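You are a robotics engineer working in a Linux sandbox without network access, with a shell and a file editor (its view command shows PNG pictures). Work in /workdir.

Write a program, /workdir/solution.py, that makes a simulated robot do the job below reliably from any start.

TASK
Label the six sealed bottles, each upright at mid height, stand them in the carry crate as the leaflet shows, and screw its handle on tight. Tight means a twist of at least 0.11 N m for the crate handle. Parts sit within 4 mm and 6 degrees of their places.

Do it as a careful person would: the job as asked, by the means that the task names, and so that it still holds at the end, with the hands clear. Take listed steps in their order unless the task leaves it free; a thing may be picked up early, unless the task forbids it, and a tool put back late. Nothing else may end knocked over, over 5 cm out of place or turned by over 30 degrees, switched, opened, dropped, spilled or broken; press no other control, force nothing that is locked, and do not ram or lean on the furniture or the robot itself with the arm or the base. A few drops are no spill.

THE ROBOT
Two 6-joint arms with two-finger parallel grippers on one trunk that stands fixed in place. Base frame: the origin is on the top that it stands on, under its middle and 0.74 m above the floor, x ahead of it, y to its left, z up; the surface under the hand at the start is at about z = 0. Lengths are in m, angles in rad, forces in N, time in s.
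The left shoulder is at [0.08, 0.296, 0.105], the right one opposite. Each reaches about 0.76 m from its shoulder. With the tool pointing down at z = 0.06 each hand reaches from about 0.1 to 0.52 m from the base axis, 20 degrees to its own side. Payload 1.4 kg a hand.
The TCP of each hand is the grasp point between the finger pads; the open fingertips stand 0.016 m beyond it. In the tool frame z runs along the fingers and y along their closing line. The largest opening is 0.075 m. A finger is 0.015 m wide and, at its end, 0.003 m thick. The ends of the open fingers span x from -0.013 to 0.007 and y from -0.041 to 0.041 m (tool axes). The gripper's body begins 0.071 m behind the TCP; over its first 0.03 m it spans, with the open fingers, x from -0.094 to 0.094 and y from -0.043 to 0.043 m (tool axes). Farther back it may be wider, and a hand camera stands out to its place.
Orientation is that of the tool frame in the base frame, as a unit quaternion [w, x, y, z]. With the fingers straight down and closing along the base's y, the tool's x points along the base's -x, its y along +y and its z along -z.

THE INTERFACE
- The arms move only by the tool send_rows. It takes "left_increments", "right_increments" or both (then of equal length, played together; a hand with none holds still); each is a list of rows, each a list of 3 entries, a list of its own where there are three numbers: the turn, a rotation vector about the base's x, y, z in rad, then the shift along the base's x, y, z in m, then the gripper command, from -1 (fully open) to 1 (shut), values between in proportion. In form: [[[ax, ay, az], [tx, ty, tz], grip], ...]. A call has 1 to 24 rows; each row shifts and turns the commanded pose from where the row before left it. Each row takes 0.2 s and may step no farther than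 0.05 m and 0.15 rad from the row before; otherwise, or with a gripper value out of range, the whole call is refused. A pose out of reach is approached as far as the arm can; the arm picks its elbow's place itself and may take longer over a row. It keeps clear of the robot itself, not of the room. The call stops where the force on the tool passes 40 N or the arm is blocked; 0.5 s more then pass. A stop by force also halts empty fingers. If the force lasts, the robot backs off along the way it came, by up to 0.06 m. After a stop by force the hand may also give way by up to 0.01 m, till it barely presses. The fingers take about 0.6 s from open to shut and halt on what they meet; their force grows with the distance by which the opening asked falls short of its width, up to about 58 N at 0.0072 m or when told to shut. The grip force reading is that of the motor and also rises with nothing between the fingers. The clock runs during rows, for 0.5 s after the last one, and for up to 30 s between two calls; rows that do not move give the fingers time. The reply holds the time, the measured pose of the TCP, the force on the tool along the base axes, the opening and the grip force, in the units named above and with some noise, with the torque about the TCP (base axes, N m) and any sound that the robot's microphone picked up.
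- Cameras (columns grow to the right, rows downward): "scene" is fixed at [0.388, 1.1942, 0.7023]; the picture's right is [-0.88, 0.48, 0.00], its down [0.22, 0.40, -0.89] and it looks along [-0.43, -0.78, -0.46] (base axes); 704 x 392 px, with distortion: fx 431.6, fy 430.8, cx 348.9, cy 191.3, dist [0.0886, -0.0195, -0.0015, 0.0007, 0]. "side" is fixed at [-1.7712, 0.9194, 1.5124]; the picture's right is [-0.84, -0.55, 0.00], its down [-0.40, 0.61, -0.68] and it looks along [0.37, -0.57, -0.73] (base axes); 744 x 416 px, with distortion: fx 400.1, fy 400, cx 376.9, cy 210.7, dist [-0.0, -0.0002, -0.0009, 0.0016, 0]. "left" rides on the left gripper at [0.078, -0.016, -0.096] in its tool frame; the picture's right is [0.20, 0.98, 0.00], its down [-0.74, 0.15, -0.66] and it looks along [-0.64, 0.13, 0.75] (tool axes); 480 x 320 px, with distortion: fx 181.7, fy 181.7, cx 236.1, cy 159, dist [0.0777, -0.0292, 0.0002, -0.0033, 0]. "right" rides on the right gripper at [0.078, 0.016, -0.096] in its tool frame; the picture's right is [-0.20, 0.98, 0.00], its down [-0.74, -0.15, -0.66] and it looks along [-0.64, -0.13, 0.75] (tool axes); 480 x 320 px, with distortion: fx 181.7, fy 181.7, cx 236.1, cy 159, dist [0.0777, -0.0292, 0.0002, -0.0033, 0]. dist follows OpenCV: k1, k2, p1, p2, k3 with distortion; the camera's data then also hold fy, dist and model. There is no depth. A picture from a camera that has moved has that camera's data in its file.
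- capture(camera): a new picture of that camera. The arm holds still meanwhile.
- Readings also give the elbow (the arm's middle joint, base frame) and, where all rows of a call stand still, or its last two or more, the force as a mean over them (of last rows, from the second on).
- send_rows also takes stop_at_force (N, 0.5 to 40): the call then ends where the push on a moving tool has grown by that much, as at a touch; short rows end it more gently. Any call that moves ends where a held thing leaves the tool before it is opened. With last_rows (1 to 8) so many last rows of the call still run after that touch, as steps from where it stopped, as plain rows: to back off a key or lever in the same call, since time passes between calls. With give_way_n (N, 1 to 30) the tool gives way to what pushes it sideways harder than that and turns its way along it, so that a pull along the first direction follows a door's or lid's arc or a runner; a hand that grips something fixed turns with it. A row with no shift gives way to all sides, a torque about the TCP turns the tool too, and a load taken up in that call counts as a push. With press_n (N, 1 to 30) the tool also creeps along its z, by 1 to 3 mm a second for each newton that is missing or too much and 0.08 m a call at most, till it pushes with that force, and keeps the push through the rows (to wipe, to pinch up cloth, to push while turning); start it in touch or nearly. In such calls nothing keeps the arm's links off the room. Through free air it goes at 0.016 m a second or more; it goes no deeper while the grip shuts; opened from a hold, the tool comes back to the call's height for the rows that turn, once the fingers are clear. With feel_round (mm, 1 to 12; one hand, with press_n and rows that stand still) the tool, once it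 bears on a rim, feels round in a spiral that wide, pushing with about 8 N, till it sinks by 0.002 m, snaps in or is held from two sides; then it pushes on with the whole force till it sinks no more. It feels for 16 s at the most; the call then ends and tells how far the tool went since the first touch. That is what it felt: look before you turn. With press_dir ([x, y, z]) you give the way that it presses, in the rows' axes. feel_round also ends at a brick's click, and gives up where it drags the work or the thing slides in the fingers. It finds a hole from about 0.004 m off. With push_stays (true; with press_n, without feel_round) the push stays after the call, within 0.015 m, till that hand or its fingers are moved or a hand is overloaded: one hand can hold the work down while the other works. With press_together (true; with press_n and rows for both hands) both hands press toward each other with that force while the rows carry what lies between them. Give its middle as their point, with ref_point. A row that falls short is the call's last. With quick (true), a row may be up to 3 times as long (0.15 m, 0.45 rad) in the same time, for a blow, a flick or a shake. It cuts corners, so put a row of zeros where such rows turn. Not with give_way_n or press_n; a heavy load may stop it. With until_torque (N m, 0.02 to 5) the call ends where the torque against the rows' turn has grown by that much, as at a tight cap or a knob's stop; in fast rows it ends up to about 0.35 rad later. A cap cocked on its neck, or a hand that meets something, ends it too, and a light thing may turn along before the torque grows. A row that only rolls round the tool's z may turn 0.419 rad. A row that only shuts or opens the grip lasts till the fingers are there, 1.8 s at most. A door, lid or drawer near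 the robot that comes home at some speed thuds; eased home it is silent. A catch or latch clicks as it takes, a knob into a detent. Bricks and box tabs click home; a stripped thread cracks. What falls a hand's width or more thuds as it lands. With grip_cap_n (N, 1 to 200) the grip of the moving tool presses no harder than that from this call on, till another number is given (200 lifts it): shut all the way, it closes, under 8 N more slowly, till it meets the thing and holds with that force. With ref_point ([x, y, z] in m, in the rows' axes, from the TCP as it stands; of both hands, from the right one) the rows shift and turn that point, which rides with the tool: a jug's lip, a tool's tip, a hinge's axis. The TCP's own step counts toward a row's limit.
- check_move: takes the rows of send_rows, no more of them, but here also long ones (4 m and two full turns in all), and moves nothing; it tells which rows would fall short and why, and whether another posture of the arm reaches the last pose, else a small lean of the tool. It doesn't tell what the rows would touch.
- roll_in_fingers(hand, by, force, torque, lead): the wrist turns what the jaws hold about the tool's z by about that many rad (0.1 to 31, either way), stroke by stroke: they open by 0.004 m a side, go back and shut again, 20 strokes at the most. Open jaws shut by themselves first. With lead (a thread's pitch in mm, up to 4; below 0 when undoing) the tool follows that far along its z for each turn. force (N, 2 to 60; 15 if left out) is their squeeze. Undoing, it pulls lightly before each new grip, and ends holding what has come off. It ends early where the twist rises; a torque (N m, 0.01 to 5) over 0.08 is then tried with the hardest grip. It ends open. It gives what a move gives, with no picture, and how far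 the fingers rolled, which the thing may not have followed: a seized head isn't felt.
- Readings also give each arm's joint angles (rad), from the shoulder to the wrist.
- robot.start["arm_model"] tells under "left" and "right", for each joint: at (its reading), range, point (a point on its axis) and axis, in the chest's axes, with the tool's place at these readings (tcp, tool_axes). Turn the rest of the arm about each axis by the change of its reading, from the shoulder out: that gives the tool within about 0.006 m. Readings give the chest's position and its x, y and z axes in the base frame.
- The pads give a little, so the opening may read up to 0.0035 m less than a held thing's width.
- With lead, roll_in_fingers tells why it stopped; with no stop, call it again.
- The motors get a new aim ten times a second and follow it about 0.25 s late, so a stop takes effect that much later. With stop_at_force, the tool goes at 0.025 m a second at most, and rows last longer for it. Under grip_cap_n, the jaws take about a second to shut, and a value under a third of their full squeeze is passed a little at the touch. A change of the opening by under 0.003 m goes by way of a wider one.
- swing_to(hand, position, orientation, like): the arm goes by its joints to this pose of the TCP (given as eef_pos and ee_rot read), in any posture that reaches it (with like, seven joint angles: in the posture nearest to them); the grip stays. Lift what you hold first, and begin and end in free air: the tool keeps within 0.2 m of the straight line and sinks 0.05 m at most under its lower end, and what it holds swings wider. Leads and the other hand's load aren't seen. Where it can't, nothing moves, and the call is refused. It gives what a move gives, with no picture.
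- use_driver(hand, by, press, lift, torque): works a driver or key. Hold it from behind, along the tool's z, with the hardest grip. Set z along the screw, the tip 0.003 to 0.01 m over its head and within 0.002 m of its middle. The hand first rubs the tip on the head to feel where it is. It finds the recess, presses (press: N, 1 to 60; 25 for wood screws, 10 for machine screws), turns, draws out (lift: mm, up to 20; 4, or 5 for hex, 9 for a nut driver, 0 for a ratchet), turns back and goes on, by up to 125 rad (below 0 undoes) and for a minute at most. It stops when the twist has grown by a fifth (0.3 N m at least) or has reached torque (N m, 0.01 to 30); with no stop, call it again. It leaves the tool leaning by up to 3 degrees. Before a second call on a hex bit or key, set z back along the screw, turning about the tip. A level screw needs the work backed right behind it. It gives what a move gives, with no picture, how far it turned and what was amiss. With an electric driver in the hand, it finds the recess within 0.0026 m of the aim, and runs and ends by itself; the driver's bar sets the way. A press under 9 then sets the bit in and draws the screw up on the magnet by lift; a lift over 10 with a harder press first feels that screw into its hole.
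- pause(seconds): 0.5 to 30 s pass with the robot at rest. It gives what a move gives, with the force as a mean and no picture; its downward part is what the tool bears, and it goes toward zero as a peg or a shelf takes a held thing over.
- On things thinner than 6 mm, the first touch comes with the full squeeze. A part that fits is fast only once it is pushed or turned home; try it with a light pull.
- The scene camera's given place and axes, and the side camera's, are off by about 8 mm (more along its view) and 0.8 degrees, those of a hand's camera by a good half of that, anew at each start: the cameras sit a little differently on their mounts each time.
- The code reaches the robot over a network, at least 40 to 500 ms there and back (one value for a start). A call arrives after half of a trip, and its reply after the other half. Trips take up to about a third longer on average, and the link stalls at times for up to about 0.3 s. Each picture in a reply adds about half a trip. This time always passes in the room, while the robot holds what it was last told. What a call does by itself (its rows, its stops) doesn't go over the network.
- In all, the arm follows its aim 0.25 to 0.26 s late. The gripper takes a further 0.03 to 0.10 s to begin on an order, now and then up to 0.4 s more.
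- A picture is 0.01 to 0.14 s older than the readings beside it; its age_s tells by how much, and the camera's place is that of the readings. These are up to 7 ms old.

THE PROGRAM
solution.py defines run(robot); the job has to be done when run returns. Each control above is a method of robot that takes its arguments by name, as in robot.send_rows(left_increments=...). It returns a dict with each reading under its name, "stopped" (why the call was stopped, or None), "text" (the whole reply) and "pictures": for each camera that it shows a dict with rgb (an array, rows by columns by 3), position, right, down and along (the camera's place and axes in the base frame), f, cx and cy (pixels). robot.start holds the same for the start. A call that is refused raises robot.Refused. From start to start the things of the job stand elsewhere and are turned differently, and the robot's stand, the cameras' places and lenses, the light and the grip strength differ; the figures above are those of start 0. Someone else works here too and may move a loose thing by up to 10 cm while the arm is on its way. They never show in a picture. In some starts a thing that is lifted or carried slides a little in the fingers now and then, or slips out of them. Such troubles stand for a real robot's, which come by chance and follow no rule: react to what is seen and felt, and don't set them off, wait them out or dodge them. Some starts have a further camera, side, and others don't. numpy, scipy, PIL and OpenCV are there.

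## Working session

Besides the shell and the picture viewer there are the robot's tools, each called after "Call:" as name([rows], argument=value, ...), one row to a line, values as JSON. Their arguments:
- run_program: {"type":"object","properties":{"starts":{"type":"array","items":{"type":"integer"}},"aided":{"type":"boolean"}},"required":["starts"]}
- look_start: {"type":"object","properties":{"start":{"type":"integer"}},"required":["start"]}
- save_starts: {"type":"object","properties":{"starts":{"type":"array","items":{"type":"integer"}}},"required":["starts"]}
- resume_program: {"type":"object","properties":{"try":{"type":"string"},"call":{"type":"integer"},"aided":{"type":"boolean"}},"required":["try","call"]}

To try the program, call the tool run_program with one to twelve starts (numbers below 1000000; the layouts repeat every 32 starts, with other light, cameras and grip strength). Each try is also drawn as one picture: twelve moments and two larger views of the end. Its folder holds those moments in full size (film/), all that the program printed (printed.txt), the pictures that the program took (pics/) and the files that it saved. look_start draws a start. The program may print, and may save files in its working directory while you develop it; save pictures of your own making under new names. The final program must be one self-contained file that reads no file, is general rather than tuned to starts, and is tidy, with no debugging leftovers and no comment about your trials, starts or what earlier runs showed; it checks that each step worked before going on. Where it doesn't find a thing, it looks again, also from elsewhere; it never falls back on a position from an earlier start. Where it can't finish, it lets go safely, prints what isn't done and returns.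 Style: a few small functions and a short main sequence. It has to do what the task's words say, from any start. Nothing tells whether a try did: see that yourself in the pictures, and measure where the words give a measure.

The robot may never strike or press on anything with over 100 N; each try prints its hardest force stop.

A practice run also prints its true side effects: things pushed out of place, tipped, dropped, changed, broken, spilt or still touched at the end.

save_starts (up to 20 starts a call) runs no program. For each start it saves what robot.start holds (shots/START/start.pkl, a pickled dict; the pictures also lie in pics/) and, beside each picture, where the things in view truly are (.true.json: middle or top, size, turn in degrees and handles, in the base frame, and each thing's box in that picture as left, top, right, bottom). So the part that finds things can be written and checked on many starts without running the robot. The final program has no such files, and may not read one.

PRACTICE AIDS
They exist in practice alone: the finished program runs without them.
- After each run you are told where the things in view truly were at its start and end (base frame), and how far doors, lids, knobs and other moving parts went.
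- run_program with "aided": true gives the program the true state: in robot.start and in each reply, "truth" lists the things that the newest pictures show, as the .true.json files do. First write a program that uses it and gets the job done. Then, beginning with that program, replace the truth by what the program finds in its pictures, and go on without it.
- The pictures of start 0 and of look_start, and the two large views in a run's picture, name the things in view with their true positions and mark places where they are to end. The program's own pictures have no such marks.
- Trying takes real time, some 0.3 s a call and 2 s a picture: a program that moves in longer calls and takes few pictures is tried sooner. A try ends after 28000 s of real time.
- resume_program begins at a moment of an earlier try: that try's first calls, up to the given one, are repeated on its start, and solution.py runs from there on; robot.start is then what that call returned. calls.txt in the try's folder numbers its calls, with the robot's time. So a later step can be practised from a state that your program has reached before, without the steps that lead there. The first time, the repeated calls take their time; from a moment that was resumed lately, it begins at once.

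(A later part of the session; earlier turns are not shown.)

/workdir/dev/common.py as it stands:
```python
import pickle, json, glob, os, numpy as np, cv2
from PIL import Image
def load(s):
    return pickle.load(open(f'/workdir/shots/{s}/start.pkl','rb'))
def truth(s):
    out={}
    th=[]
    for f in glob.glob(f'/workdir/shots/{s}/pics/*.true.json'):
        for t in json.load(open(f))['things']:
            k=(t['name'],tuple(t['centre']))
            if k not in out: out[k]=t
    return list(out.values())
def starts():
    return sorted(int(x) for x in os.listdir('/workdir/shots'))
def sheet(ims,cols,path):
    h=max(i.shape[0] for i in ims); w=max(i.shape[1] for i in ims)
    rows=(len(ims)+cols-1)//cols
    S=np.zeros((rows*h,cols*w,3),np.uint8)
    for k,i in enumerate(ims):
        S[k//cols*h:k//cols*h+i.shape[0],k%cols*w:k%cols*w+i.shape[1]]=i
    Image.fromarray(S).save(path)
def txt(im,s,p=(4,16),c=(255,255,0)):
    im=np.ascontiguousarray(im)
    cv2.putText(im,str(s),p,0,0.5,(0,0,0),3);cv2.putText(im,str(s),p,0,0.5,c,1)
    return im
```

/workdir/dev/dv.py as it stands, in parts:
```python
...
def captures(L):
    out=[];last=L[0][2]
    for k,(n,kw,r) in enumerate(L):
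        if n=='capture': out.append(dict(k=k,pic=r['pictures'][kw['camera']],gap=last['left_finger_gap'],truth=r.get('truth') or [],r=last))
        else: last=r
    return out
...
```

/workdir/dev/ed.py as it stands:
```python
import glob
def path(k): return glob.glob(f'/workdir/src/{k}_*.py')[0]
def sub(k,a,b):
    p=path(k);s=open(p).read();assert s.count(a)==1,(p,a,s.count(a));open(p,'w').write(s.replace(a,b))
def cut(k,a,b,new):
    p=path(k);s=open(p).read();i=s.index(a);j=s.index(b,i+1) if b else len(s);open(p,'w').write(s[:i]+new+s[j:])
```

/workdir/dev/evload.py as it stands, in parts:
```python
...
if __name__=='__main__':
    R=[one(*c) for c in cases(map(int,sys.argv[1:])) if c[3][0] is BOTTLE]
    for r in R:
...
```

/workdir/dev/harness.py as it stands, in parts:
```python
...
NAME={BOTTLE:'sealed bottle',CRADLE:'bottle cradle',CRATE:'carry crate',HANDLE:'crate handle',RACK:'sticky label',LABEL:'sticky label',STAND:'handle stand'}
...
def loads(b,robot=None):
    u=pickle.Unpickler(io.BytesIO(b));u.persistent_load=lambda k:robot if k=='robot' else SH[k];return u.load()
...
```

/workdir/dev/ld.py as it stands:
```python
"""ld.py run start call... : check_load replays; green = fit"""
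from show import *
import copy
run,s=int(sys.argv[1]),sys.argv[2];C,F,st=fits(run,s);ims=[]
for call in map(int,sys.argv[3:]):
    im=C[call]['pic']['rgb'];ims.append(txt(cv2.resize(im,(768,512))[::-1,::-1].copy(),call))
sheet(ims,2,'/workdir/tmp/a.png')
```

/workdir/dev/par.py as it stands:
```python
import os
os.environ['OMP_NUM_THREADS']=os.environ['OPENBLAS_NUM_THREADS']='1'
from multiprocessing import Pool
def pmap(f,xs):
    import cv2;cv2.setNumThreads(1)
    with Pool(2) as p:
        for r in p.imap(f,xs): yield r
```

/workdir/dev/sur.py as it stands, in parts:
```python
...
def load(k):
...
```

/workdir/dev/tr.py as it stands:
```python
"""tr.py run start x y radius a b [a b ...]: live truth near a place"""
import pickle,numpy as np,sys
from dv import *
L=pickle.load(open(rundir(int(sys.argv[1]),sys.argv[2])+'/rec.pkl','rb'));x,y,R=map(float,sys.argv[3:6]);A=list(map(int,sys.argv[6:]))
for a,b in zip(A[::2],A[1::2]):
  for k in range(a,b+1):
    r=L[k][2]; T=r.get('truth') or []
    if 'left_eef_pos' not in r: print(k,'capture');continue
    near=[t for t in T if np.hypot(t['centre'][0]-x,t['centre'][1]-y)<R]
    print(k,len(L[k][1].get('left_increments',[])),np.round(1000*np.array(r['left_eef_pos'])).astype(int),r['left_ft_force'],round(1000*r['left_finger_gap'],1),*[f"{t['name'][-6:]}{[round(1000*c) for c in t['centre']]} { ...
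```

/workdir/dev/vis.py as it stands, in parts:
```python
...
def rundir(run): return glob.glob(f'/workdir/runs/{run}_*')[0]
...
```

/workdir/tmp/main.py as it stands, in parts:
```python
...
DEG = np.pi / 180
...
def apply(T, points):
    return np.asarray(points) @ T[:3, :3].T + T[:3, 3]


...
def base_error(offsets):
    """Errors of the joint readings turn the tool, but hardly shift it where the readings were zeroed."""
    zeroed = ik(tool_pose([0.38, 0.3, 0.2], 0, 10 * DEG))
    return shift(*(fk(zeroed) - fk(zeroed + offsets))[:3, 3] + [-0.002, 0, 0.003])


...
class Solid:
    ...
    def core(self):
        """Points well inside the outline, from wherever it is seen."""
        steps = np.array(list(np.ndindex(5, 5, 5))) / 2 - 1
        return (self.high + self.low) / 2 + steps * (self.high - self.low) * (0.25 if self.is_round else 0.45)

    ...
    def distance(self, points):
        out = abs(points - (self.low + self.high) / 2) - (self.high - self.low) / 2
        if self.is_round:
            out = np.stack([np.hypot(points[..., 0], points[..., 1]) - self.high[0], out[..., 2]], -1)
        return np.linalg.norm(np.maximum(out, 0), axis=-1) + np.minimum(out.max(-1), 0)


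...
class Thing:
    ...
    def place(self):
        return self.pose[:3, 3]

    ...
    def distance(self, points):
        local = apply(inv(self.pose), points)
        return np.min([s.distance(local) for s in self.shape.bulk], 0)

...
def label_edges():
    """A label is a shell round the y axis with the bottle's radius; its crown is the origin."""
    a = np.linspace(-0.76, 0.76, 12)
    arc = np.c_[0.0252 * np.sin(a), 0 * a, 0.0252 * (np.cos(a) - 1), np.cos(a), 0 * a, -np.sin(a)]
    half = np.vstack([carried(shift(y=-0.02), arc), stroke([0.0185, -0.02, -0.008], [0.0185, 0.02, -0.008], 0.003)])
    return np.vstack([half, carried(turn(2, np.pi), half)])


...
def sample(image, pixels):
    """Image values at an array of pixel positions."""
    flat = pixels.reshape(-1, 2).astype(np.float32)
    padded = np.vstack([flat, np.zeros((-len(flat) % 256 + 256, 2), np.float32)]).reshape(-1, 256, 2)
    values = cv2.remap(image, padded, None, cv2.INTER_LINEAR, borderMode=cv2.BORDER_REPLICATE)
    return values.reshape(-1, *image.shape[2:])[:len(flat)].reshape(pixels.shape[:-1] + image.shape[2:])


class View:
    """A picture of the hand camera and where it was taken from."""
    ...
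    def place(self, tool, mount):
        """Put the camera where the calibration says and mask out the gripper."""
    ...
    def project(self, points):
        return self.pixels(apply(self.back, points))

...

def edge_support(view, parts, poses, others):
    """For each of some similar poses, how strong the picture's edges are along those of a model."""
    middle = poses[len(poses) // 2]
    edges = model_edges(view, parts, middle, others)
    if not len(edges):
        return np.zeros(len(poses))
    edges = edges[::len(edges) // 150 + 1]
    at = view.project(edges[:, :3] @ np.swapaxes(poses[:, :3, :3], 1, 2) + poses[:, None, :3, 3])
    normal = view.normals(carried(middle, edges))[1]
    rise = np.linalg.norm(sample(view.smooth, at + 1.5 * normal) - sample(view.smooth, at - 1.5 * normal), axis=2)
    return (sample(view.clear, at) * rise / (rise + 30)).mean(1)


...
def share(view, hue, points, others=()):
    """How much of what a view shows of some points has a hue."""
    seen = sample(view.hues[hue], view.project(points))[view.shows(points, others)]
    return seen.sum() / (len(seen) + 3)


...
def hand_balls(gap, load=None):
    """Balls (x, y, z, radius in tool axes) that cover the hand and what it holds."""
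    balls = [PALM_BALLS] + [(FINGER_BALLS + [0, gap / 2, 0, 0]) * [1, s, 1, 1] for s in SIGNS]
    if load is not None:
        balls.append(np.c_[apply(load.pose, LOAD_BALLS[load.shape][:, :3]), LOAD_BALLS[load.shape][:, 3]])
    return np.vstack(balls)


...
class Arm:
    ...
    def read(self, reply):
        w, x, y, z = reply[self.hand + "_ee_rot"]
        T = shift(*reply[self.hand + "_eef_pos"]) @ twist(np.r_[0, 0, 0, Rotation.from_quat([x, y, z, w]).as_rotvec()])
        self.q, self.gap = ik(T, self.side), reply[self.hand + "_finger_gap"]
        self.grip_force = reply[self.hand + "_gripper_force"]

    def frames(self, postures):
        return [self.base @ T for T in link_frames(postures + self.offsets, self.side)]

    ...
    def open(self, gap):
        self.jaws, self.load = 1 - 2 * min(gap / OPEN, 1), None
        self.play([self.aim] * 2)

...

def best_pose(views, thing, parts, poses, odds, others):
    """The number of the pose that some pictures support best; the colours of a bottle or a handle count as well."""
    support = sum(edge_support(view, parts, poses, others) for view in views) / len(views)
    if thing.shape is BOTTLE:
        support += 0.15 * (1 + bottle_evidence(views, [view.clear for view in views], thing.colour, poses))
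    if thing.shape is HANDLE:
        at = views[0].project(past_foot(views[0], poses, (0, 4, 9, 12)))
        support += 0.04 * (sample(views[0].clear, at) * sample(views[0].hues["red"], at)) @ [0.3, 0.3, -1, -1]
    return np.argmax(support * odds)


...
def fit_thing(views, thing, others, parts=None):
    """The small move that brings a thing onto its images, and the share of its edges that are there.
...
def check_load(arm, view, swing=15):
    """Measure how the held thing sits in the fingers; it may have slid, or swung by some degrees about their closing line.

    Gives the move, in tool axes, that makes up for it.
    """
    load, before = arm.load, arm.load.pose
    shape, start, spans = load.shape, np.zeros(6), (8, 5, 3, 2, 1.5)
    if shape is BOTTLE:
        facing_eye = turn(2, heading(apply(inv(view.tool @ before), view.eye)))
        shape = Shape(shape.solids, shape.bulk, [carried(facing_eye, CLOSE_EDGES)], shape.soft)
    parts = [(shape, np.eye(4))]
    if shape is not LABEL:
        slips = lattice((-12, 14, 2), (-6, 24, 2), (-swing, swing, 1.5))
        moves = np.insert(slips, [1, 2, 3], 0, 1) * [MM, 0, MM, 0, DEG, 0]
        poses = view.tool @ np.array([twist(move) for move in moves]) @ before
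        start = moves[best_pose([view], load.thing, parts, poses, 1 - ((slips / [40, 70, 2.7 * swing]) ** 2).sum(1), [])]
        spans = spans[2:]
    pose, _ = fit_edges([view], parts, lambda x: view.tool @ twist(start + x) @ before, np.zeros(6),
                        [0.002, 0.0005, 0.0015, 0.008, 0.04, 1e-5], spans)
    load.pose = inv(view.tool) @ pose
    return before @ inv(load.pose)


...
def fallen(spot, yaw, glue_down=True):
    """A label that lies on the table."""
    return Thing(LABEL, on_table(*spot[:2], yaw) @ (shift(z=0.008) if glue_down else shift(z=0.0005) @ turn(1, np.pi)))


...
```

```bash
cd /workdir/dev; sed -i "s/if c\[3\]\[0\] is BOTTLE\]/if c[3][0] is BOTTLE and any('bottle' in t['name'] for t in c[4] or [])]/" evload.py; time python evload.py 43
```

```text
400055 449 33 [ 0.72 -9.88 -0.06] dtilt -6.5 tilt 15 swung 2.4
400055 451 15 [ 7.55  2.48 -0.16] dtilt -3.5 tilt 8 swung 2.8
400063 125 15 [ 1.06 -5.5   4.73] dtilt -5.3 tilt 24 swung -4.3
400063 416 33 [  1.4  -10.57  -1.17] dtilt -1.0 tilt 6 swung -1.4
700040 111 15 [ 1.4  -1.43  3.07] dtilt -4.6 tilt 28 swung -3.9
700040 152 33 [  2.21 -22.76 -10.88] dtilt -12.0 tilt 24 swung 2.2
700040 154 15 [  6.87 -15.71  -6.26] dtilt -9.7 tilt 15 swung 3.7
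700040 252 33 [ 1.27 -9.11 -2.56] dtilt -4.7 tilt 14 swung -1.7
800047 208 33 [  2.45 -10.25  -2.2 ] dtilt -4.0 tilt 14 swung -0.4
800047 328 33 [  2.96 -12.3   -3.27] dtilt -5.6 tilt 18 swung 3.8
800047 330 15 [12.15  1.12 -1.61] dtilt -6.3 tilt 7 swung -0.0
90 rms [3.22 4.94 2.45] 1.1370784531352571 -1.367933238206295
[10, 10, 7, 15, 8, 8, 6, 8, 7, 7, 6, 15, 24, 14, 12, 10, 11, 12, 12, 14, 11, 18, 10, 5]
real	0m17.908s
user	0m17.002s
sys	0m0.870s
```

```bash
cd /workdir/dev; cat > /tmp/e1.py <<'E'
from ed import *
sub('c',"    return (sample(view.clear, at) * rise / (rise + 30)).mean(1)\n","    seen = sample(view.clear, at)\n    return (seen * rise / (rise + 30)).mean(1) / (0.2 + 0.8 * seen.mean(1))\n")
E
PYTHONPATH=. python /tmp/e1.py; python evload.py 43
```

```text
400063 416 33 [  1.4  -10.57  -1.17] dtilt -1.0 tilt 6 swung -1.4
700040 154 15 [ 2.05 -7.84 -2.19] dtilt -5.5 tilt 15 swung 7.9
90 rms [2.75 3.41 2.06] 1.024011264096853 -0.835040362721149
[10, 10, 7, 15, 8, 8, 6, 8, 7, 7, 6, 15, 24, 14, 12, 10, 11, 12, 12, 14, 11, 18, 10, 5]
```

```bash
cd /workdir/dev; cat > evfit.py <<'E'
"""evfit.py run start: one-view fits again, against what the run got"""
from show import *
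import re
M=harness.M;run,s=int(sys.argv[1]),sys.argv[2]
d=rundir(run,s);L=pickle.load(open(d+'/rec.pkl','rb'));st,notes,base=pickle.load(open(d+'/states.pkl','rb'));C={c['k']+base:c for c in captures(L)}
log=open(d+'/log.txt').read();gain=next(harness.loads(b)[0].gain for b in st.values());cnt=0
for n,k,b in notes:
    if k!='fit' or not re.search(rf' {n} fit \w+ views 1 ',log): continue
    shape,pose,move,parts,others,tool,cam=harness.loads(b)
    if shape is LABEL: continue
    v=View(C[n]['pic'],C[n]['gap'],gain);v.place(tool,inv(tool)@cam);t=Thing(shape,pose)
    if shape is BOTTLE: t.colour=max(('amber','green'),key=lambda c:M.share(v,c,apply(move@pose,shape.bulk[0].core())))
    m,h=M.fit_thing([v],t,[Thing(*o) for o in others],parts);e=1000*(apply(m,t.middle)-apply(move,t.middle));cnt+=1
    if np.linalg.norm(e)>1.5: print(s,n,harness.NAME[shape],e,'%.2f'%h,re.search(rf' {n} fit \w+ views 1 .*(hits.{{30}})',log).group(1))
print(s,cnt)
E
time (for s in 400055 400063 700040 800047; do echo $s; done | xargs -P2 -n1 python evfit.py 43); sed -i 's/if c\[3\]\[0\] is BOTTLE and/if c[3][0] is globals()[os.environ.get("S","BOTTLE")] and/' evload.py; S=HANDLE python evload.py 43
```

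```text
400055 33
400063 63
700040 138 sealed bottle [-0.02  1.88  0.95] 0.46 hits 0.40 err [ 0.5 -2.7] z 43.0 t
700040 297 sealed bottle [ 0.26 -1.72 -1.39] 0.57 hits 0.58 err [0.2 0.6] z 43.0 til
700040 378 sealed bottle [-2.97  1.42  1.91] 0.65 hits 0.59 err [0.5 0.2] z 79.0 til
700040 68
800047 82 sealed bottle [0.23 2.4  0.58] 0.58 hits 0.57 err [-0.3 -4.8] z 43.0 t
800047 414 sealed bottle [ 0.32 16.11 -0.77] 0.50 hits 0.57 err [-0.3 -0.7] z 43.0 t
800047 672 crate handle [-0.72 -4.39 -0.02] 0.45 hits 0.47 err [ 0.5 -1.3] z 128.0 
800047 689 crate handle [ 0.5   3.01 -0.14] 0.43 hits 0.44 err [ 0.2 -5.2] z 128.0 
800047 723 crate handle [1.02 5.02 0.26] 0.46 hits 0.48 err [-0.2 -6.1] z 126.0 
800047 69
4 rms [3.5  3.27 0.84] 0.5006892258868822 0.14381796374438233
[]
real	0m17.121s
user	0m27.590s
sys	0m1.750s
```

```bash
cd /workdir/dev; cat > /tmp/e1.py <<'E'
from ed import *
sub('c','''def edge_support(view, parts, poses, others):
    """For each of some similar poses, how strong the picture's edges are along those of a model."""''','''def edge_support(view, parts, poses, others, pardon):
    """For each of some similar poses, how strong the picture's edges are along those of a model.

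    Edges out of view count against a pose, less the share to pardon.
    """''')
sub('c',"(0.2 + 0.8 * seen.mean(1))","(1 - pardon + pardon * seen.mean(1))")
sub('f',"def best_pose(views, thing, parts, poses, odds, others):","def best_pose(views, thing, parts, poses, odds, others, pardon=0.0):")
sub('f',"edge_support(view, parts, poses, others) for","edge_support(view, parts, poses, others, pardon) for")
sub('f',"""        start = moves[best_pose([view], load.thing, parts, poses, 1 - ((slips / [40, 70, 2.7 * swing]) ** 2).sum(1), [])]
""","""        odds = 1 - ((slips / [40, 70, 2.7 * swing]) ** 2).sum(1)
        start = moves[best_pose([view], load.thing, parts, poses, odds, [], 0.8 * (load.shape is BOTTLE))]
""")
E
PYTHONPATH=. python /tmp/e1.py; python evload.py 43; python evfit.py 43 800047; grep -v "share\|views 19\|fit label views" ../runs/043_start400055/log.txt | cut -c1-150 | sed -n '/^\[262/,$p' | grep -v "  label\|offsets"
```

```text
400063 416 33 [  1.4  -10.57  -1.17] dtilt -1.0 tilt 6 swung -1.4
700040 154 15 [ 2.05 -7.84 -2.19] dtilt -5.5 tilt 15 swung 7.9
90 rms [2.75 3.41 2.06] 1.024011264096853 -0.835040362721149
[10, 10, 7, 15, 8, 8, 6, 8, 7, 7, 6, 15, 24, 14, 12, 10, 11, 12, 12, 14, 11, 18, 10, 5]
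800047 672 crate handle [-0.72 -4.39 -0.02] 0.45 hits 0.47 err [ 0.5 -1.3] z 128.0 
800047 689 crate handle [ 0.5   3.01 -0.14] 0.43 hits 0.44 err [ 0.2 -5.2] z 128.0 
800047 723 crate handle [1.02 5.02 0.26] 0.46 hits 0.48 err [-0.2 -6.1] z 126.0 
800047 69
[262 t540] let_go
[264 t544] survey
   303 label 73.9 true height 79.5 spin err 85.0 radial 111.6
   303 label 77.4 true height 79.5 spin err 1.8 radial 20.8
   303 label 74.0 true height 76.5 spin err 1.9 radial 21.2
   slots 2 strays [array([128., -48.,   8.])] False
[303 t586] inspect_label r 0.35 az -79
   305 read [129.7 -46.3   0.5] False -56.46033117403054 [([0.134, -0.042, 0.004], 180, 34.0)]
[305 t611] shift_label
[305 t611] pinch_label
   310 settle [ 0.2 -0.1  0.9] [ 0.2  0.2 -0. ] pitch 5
   311 sink 0.022 0.0053
   313 settle [0.9 0.2 0.6] [ 0.  -0.1  0.2] pitch 5
   317 PRINT setback: the grip missed
[317 t646] let_go
[319 t650] survey
   359 label 75.5 true height 79.5 spin err 84.1 radial 111.6
   359 label 76.8 true height 79.5 spin err 1.5 radial 20.8
   359 label 73.0 true height 76.5 spin err 2.0 radial 21.2
   slots 2 strays [array([128., -44.,   8.])] False
[359 t696] inspect_label r 0.35 az -79
   361 read [128.7 -44.3   0.5] False -56.95079058501126 [([0.134, -0.042, 0.004], 180, 34.0)]
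[361 t720] shift_label
[361 t720] pinch_label
   366 settle [0.9 0.2 0.2] [ 0.  -0.1  0.2] pitch 5
   367 sink 0.022 0.0053
   369 settle [-0.6 -0.1  0.9] [-0.1 -0.  -0. ] pitch 5
   374 gap 39.6 > 39.6
   376 load [ 4.5 -0.3  1.2] [ 0.1  1.8 -0. ] err [-2.8 -4.7] z 51.0 tilt 179 yaw 5.5/96.0
   377 settle [ 0.6 -0.2  1. ] [-0.1 -0.2  0.1] pitch 7
[379 t766] turn_over
[379 t766] pinch_label
   382 STOP out of reach 
   382 PRINT setback: out of reach
[382 t770] let_go
[384 t773] survey
   423 label 75.5 true height 79.5 spin err 84.4 radial 111.6
   423 label 78.5 true height 79.5 spin err 2.0 radial 20.8
   423 label 73.7 true height 76.5 spin err -0.8 radial 21.2
   slots 2 strays [array([108.,  64.,   8.])] False
[423 t816] inspect_label r 0.24 az -79
   425 read [103.   64.6   0.5] False -84.78242119220624 [([0.105, 0.068, 0.004], 180, 96.0)]
[425 t839] pick_up
   427 fit bottle views 1 move [-1.   1.1 -0. ] rot [-0.6  0.2 -0. ] hits 0.50 err [ 2.5 -0.4] z 79.0 tilt 0 yaw -0.0/37.0
   429 settle [-0.2  0.2 -0.4] [ 0.  -0.1 -0.2] pitch 20
   432 gap 32.0 > 32.0
[432 t856] stand_down r 0.34 az -23
   434 load [-2.   0.2 -1. ] [ 0.  -0.7 -0. ] err [3.4 2.1] z 103.0 tilt 1 yaw 34.0/71.0
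   436 settle [-0.6 -0.  -0.9] [ 0.1 -0.   0.1] pitch 19
   440 fit bottle views 1 move [-2.4 -2.1 -0.2] rot [-0.4 -0.1 -0. ] hits 0.56 err [3.4 0.8] z 79.0 tilt 0 yaw 34.0/72.0
[440 t871] raise_up
   442 fit bottle views 1 move [-3.6 14.   0.4] rot [-0.   0.  -1.9] hits 0.41 err [-2.4 -2.8] z 43.0 tilt 87 yaw -92.6/-5.0
   444 settle [ 0.5  0.4 -0.1] [-0.2 -0.2 -0.1] pitch 10
   447 gap 30.7 > 30.9
   449 load [ 8.9 -0.  -8.7] [ 0.1  2.4 -0. ] err [ 0.1 -9.4] z 129.0 tilt 15 yaw -92.2/-47.0
[449 t896] stand_down r 0.32 az -64
   451 load [ 8.9 -0.1 -5.2] [ 0.2  2.8 -0. ] err [7.5 3.4] z 95.0 tilt 8 yaw 4.1/48.0
   452 STOP stopped in row 3 (left hand): the force on the tool passed its limit at 40 N (the readings are from after the stop); the commanded pose is
   452 PRINT setback: stopped in row 3 (left hand): the force on the tool passed its limit at 40 N (the readings are from after the stop); the command
```

```bash
cd /workdir/dev; python tr.py 43 400055 .13 -.04 .05 309 317 380 382;  python tr.py 43 400055 .2 -.0 .12 450 452; python - <<'E'
import pickle,numpy as np
from dv import *
L=pickle.load(open(rundir(43,'400055')+'/rec.pkl','rb'))
print([l for l in L[382][2]['text'].split('\n') if 'reach' in l or 'left_joint' in l],L[381][2].keys() and L[380][2]['left_joint angles'])
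print(np.round(1000*np.array([r[1] for r in L[452][1]['left_increments'][:4]])),np.round(np.array([r[0] for r in L[452][1]['left_increments'][:4]])/DEG))
E
python ld.py 43 400055 305 425 451 381
```

```text
309 12 [136 -52  27] [0.1, 0.4, -0.1] 58.2  label[134, -42, 4] 34/180
310 12 [136 -51  29] [0.1, 0.0, -0.6] 58.2  label[134, -42, 4] 34/180
311 11 [136 -54  23] [1.4, -1.6, 8.8] 58.2  label[134, -42, 4] 34/180
312 13 [136 -51  27] [-0.8, 0.6, -1.0] 58.2  label[134, -42, 4] 34/180
313 12 [136 -51  29] [-0.7, 1.4, -0.7] 58.2  label[134, -42, 4] 34/180
314 1 [136 -53  29] [1.1, -1.2, 2.0] 58.2  label[134, -42, 4] 34/180
315 2 [136 -52  27] [0.5, -1.4, 1.9] 58.2  label[134, -42, 4] 34/180
316 1 [137 -56  27] [0.6, 0.1, 1.6] 0.0  label[134, -42, 4] 34/180
317 3 [136 -56  27] [0.6, -0.4, 0.9] 0.0  label[134, -42, 4] 34/180
380 4 [98 60 72] [-0.3, -1.9, 1.9] 57.5
381 capture
382 14 [98 57 41] [-0.5, -1.9, 2.4] 57.5
450 24 [483 331 156] [4.7, 0.0, 0.3] 30.2  label[105, 68, 4] 96/180
451 capture
452 12 [484 330 141] [1.6, -0.4, 0.0] 30.2  label[105, 68, 4] 96/180
['left_joint angles: [1.405, -0.49, 0.0, 2.62, 0.361, 1.55, -0.03]', "left hand out of reach, approached as far as the arm can: row 3 (row 3: the arm would meet the robot's body; short by 0.004 m and 0.0 rad)"] [1.405, -0.536, 0.0, 2.51, 0.525, 1.55, -0.03]
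[[  3.  -0. -13.]
 [  2.  -3.  -4.]
 [ -4.   5.   7.]
 [  4.  -5.  -6.]] [[ 0. -3.  0.]
 [ 1.  1.  1.]
 [-1. -2. -1.]
 [ 1.  2.  1.]]
```

View /workdir/tmp/a.png

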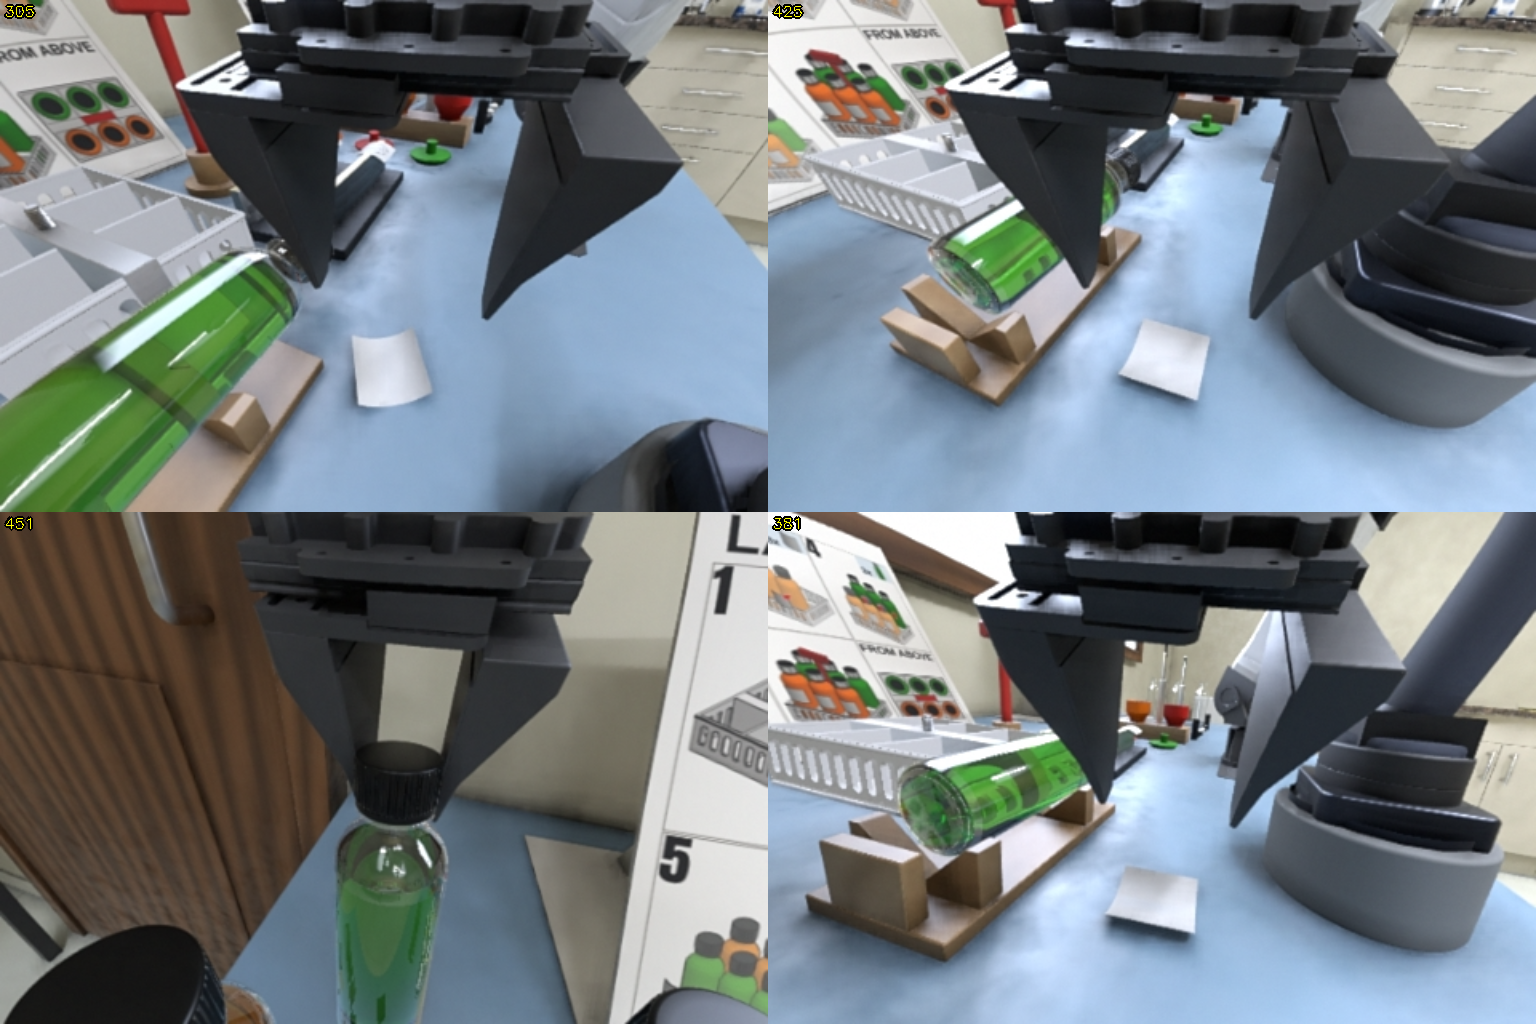

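```bash
cd /workdir/dev; cat > strays.py <<'E'
"""recorded close views of fallen labels: (name, view, true label)"""
from show import *
import re
M=harness.M
def stray_views():
    out=[]
    for s,calls in (('400055',(305,307,361,363,381,425)),('700040',None),('900051',(355,398))):
        d=rundir(43,s);L=pickle.load(open(d+'/rec.pkl','rb'));st,notes,base=pickle.load(open(d+'/states.pkl','rb'));C={c['k']+base:c for c in captures(L)}
        log=open(d+'/log.txt').read();calls=calls or [int(x) for x in re.findall(r'(\d+) read ',log)]
        for n in calls:
            if n not in C: continue
            k=max(k for k in st if k<=n);arm,table=harness.loads(st[k])
            if s=='900051': arm.offsets=np.array([0,.1,-.3,1.4,-.7,-1.1])*DEG;arm.base=base_error(arm.offsets)
            v=View(C[n]['pic'],C[n]['gap'],arm.gain);v.place(arm.tool(v.q),arm.mount)
            t=next((t for m in (n,n-1,n+1) for t in L[m][2].get('truth',[]) if t['name']=='sticky label' and t['centre'][2]<.02),None)
            if t is None: t=out[-1][2]
            out.append((f'{s}:{n}',v,t,table.emblem))
    return out
def crop(v,t,poses,cols=((0,255,0),(255,0,255)),sc=4):
    im=cv2.resize(v.rgb,None,fx=sc,fy=sc,interpolation=cv2.INTER_CUBIC)
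    for P,c in zip(poses,cols):
        for p in v.project(apply(P,label_edges()[:,:3])): cv2.circle(im,tuple(((p+.5)*sc).astype(int).tolist()),1,c,-1)
    x,y=np.clip((v.project(np.array(t['centre']))*sc).astype(int),150,[480*sc-150,320*sc-150]);return im[y-150:y+150,x-150:x+150][::-1,::-1].copy()
if __name__=='__main__':
    ims=[]
    for name,v,t,e in stray_views():
        F=[]
        for dy in (0,90):
            l=M.fallen(t['centre'],(t['yaw']+dy)*DEG,False);m,h=M.fit_thing([v],l,[]);F.append(m@l.pose);print(name,t['yaw'],dy,'%.2f'%h,1000*(F[-1]-l.pose)[:3,3],end=' | ')
        print();ims.append(txt(crop(v,t,F),name))
    sheet(ims,5,'/workdir/tmp/a.png')
E
python strays.py
```

```text
400055:305 34.0 0 0.33 [-1.73 -5.22  0.13] | 400055:305 34.0 90 0.35 [-4.98 -3.29  0.4 ] | 
400055:307 34.0 0 0.55 [-1.44 -0.31  0.93] | 400055:307 34.0 90 0.35 [ 3.99 -0.03 -0.13] | 
400055:361 34.0 0 0.45 [-3.08 -3.6   0.96] | 400055:361 34.0 90 0.35 [-5.22 -2.17  0.4 ] | 
400055:363 34.0 0 0.40 [-6.3  -1.4   0.28] | 400055:363 34.0 90 0.33 [-10.78  -3.09   0.12] | 
400055:381 96.0 0 0.38 [-1.64 -7.87  0.24] | 400055:381 96.0 90 0.12 [-1.72 -6.24  0.53] | 
400055:425 96.0 0 0.62 [-1.96 -3.31  1.87] | 400055:425 96.0 90 0.28 [-0.52 -9.2   0.07] | 
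900051:355 -44.0 0 0.25 [ 2.33 -2.83 -0.23] | 900051:355 -44.0 90 0.30 [ 5.4  -6.63  0.26] | 
900051:398 -44.0 0 0.23 [ 2.82 -2.15 -0.07] | 900051:398 -44.0 90 0.22 [ 6.52 -5.25  0.03] | 
```

View /workdir/tmp/a.png

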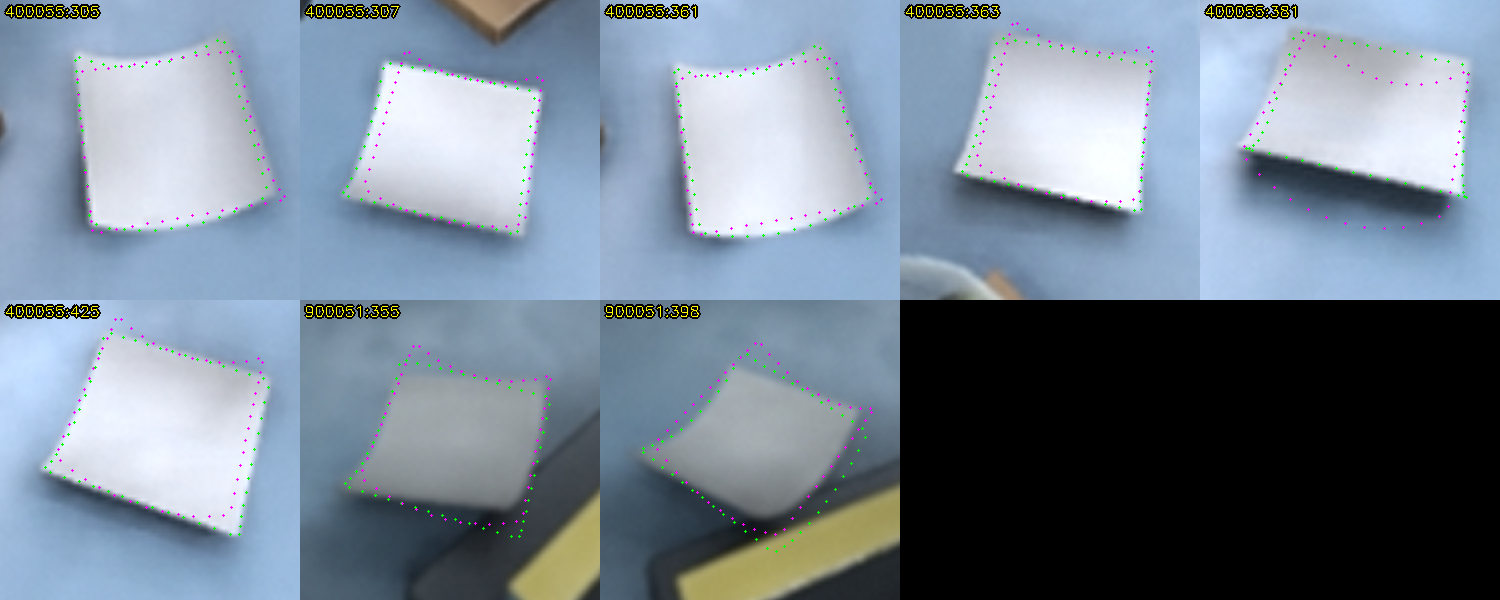

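```bash
cd /workdir/dev; grep "^   126 fit bottle" ../runs/043_start400032/log.txt | cut -c1-150; python ld.py 43 400032 84 90 136 102; cat sur.py | head -30; python - <<'E'
from show import *
import glob
M=harness.M
for d in sorted(glob.glob('/workdir/runs/043_*')):
    L=pickle.load(open(d+'/rec.pkl','rb'));best=[]
    for k,(n,kw,r) in enumerate(L):
        if 'left_ee_rot' not in r: continue
        a=Arm(Plan(start=r),'left');B=hand_balls(a.gap);P=apply(a.pose,B[:,:3])
        best.append((round(1000*(TRUNK.distance(P)-B[:,3]).min()),round(1000*(PEDESTAL.distance(P)-B[:,3]).min()),round(1000*(np.linalg.norm(P[:,None]-apply(a.frames(a.q)[0],ARM_BALLS[0][:,:3]),axis=2)-B[:,3:]-.036).min()),k))
    print(d[-6:],sorted(best)[:3],sorted(best,key=lambda b:b[1])[:2],sorted(best,key=lambda b:b[2])[:2],best[0] if 0 else [b for b in best if b[3]==382 and '55' in d[-3:]])
E
```

```text
   126 fit bottle views 19 move [ 0.1 -1.5 -0.6] rot [ 0.1 -0.1 -0. ] hits 0.49 
   126 fit bottle views 19 move [ 2.3 -0.  -3.2] rot [0.5 0.2 0. ] hits 0.56 
   126 fit bottle views 19 move [ 6.3  2.7 -3.8] rot [ 0.2 -0.2 -0. ] hits 0.59 
   126 fit bottle views 19 move [-0.9 -0.3  0.7] rot [-0.5  0.3 -0. ] hits 0.58 
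   126 fit bottle views 19 move [-0.2  1.7  1.8] rot [ 0.1  0.5 -0. ] hits 0.49 
   126 fit bottle views 19 move [-1.7  0.2  0.1] rot [-0.1 -0.1  3.5] hits 0.09 
"""all recorded surveys with cached calibration"""
from par import *
from dv import *
import re
def surveys(runs=None):
    out=[]
    for d in sorted(glob.glob('/workdir/runs/0*_start*')):
        r=int(os.path.basename(d)[:3])
        if r<31 or (runs and r not in runs) or not os.path.exists(d+'/rec.pkl'): continue
        if r==31: out.append((d,0));continue
        if not os.path.exists(d+'/log.txt'): continue
        t=open(d+'/log.txt').read()
        if os.path.exists(d+'/states.pkl') and pickle.load(open(d+'/states.pkl','rb'))[2]: continue
        out+=[(d,int(m)) for m in re.findall(r'\[(\d+) t\d+\] survey\n   offsets',t)]
    return out
def cached(): return [('/workdir/runs/%s_start%s'%tuple(f[:-4].split('_')[1:3]),int(f[:-4].split('_')[3])) for f in sorted(os.listdir('/workdir/tmp')) if f.startswith('sv_')]
def name(k): return os.path.basename(k[0]).replace('_start',':')+':%d'%k[1]
def load(k):
    f='/workdir/tmp/sv_%s.pkl'%name(k).replace(':','_')
    if not os.path.exists(f):
        C=[c for c in captures(pickle.load(open(k[0]+'/rec.pkl','rb'))) if c['k']>k[1]][:16 if '031_' in k[0] else 19]
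        V=[View(c['pic'],c['gap']) for c in C];off,mount=calibrate(V)
        pickle.dump(([(c['pic'],c['gap']) for c in C],[v.tool for v in V],off,mount,alltruth(C)),open(f,'wb'))
    P,tools,off,mount,T=pickle.load(open(f,'rb'));V=[View(*p) for p in P]
    for v,o in zip(V,tools): v.place(o,mount)
    return V,T,off,mount
if __name__=='__main__':
    S=surveys();print(len(S))
    def one(k): load(k);return name(k)
    print(*pmap(one,S))
400032 [(-2, 57, 65, 150), (2, 70, 68, 147), (3, 69, 68, 146)] [(168, 25, 27, 45), (179, 25, 27, 46)] [(52, 25, 26, 130), (168, 25, 27, 45)] []
400055 [(9, 79, 86, 378), (12, 79, 78, 379), (14, 79, 86, 377)] [(166, 23, 27, 45), (167, 24, 28, 46)] [(166, 23, 27, 45), (167, 24, 28, 46)] [(24, 42, 96, 382)]
400063 [(24, 145, 134, 138), (26, 145, 135, 137), (29, 144, 132, 135)] [(88, 7, 19, 54), (86, 7, 19, 55)] [(86, 10, 19, 52), (88, 11, 19, 53)] []
700040 [(20, 71, 63, 666), (21, 70, 62, 665), (25, 74, 65, 664)] [(295, 22, 55, 721), (295, 22, 55, 722)] [(275, 24, 23, 104), (274, 25, 23, 105)] []
800047 [(3, 73, 131, 360), (5, 80, 131, 359), (9, 73, 131, 361)] [(293, 24, 29, 45), (293, 24, 29, 46)] [(293, 24, 29, 45), (293, 24, 29, 46)] []
900051 [(40, 179, 174, 352), (50, 178, 138, 75), (52, 173, 147, 80)] [(303, 25, 35, 61), (303, 25, 35, 62)] [(303, 25, 35, 61), (303, 25, 35, 62)] []
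```

View /workdir/tmp/a.png

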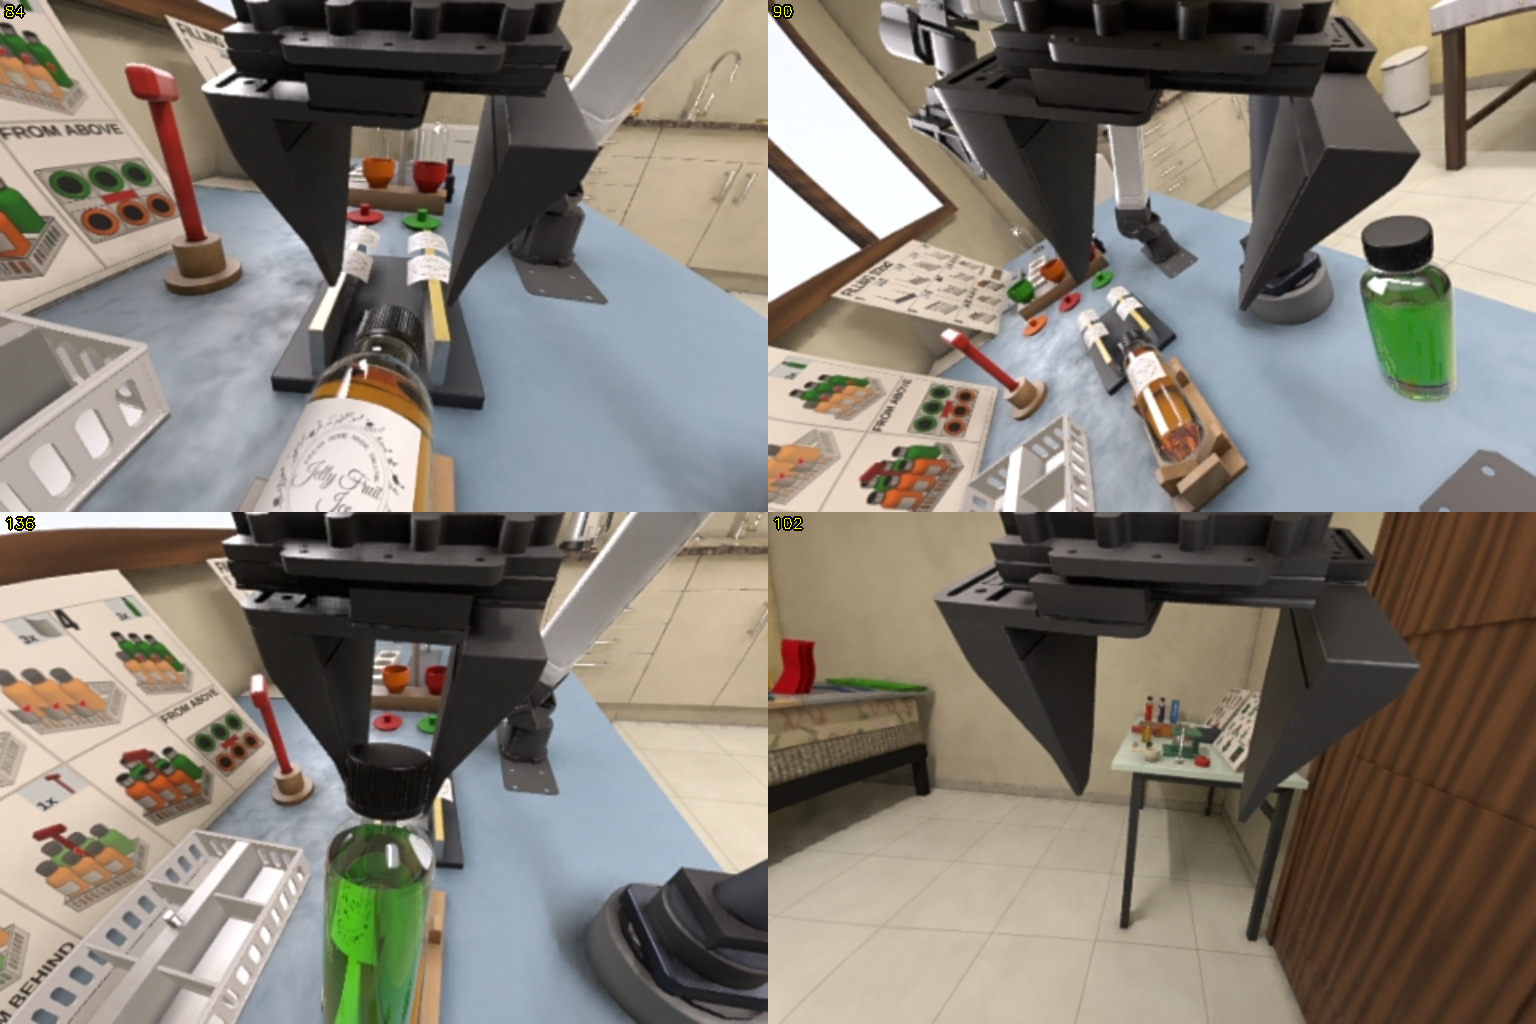

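```bash
cd /workdir/dev; python - <<'E'
from show import *
import glob
M=harness.M
for d in sorted(glob.glob('/workdir/runs/04[23]_*')):
    L=pickle.load(open(d+'/rec.pkl','rb'));best=[]
    for k,(n,kw,r) in enumerate(L):
        if 'left_ee_rot' not in r: continue
        a=Arm(Plan(start=r),'left');B=ARM_BALLS[2];P=apply(a.frames(a.q)[2],B[:,:3])
        best.append((round(1000*(PEDESTAL.distance(P)-B[:,3]).min()),k,round(a.q[2],2),'!' if 'out of reach' in r['text'] else ''))
    print(d[-6:],sorted(best)[:5],[b for b in best if b[3]])
E
```

```text
500000 [(155, 57, np.float64(2.33), ''), (155, 58, np.float64(2.33), ''), (155, 59, np.float64(2.33), ''), (157, 82, np.float64(2.21), ''), (157, 83, np.float64(2.21), '')] []
500005 [(165, 55, np.float64(2.22), ''), (165, 56, np.float64(2.22), ''), (166, 57, np.float64(2.22), ''), (182, 63, np.float64(2.11), ''), (182, 64, np.float64(2.11), '')] []
500006 [(149, 57, np.float64(2.26), ''), (150, 58, np.float64(2.26), ''), (150, 59, np.float64(2.26), ''), (161, 81, np.float64(2.18), ''), (162, 65, np.float64(2.18), '')] []
500009 [(155, 58, np.float64(2.27), ''), (156, 59, np.float64(2.27), ''), (156, 60, np.float64(2.27), ''), (161, 83, np.float64(2.23), ''), (161, 84, np.float64(2.23), '')] []
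500023 [(95, 57, np.float64(2.62), ''), (95, 58, np.float64(2.62), ''), (95, 59, np.float64(2.62), ''), (126, 56, np.float64(2.46), ''), (161, 83, np.float64(2.25), '')] []
500049 [(133, 57, np.float64(2.38), ''), (133, 58, np.float64(2.38), ''), (133, 59, np.float64(2.38), ''), (156, 56, np.float64(2.24), ''), (163, 76, np.float64(2.2), '')] []
400032 [(140, 129, np.float64(2.24), ''), (140, 130, np.float64(2.24), ''), (141, 45, np.float64(2.24), ''), (141, 46, np.float64(2.24), ''), (141, 47, np.float64(2.24), '')] [(194, 153, np.float64(1.9), '!')]
400055 [(93, 383, np.float64(2.63), ''), (95, 382, np.float64(2.62), '!'), (111, 380, np.float64(2.51), ''), (116, 384, np.float64(2.49), ''), (138, 45, np.float64(2.25), '')] [(95, 382, np.float64(2.62), '!')]
400063 [(73, 45, np.float64(2.58), ''), (73, 46, np.float64(2.58), ''), (73, 47, np.float64(2.58), ''), (97, 48, np.float64(2.4), ''), (104, 43, np.float64(2.36), '')] []
700040 [(138, 104, np.float64(2.24), ''), (138, 105, np.float64(2.24), ''), (138, 106, np.float64(2.24), ''), (138, 107, np.float64(2.24), ''), (139, 721, np.float64(2.31), '')] []
800047 [(93, 367, np.float64(2.38), ''), (93, 368, np.float64(2.38), ''), (93, 369, np.float64(2.38), ''), (93, 370, np.float64(2.38), ''), (93, 371, np.float64(2.38), '')] []
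900051 [(108, 167, np.float64(2.44), ''), (111, 169, np.float64(2.43), ''), (111, 170, np.float64(2.43), ''), (111, 171, np.float64(2.43), ''), (112, 168, np.float64(2.42), '')] []
```

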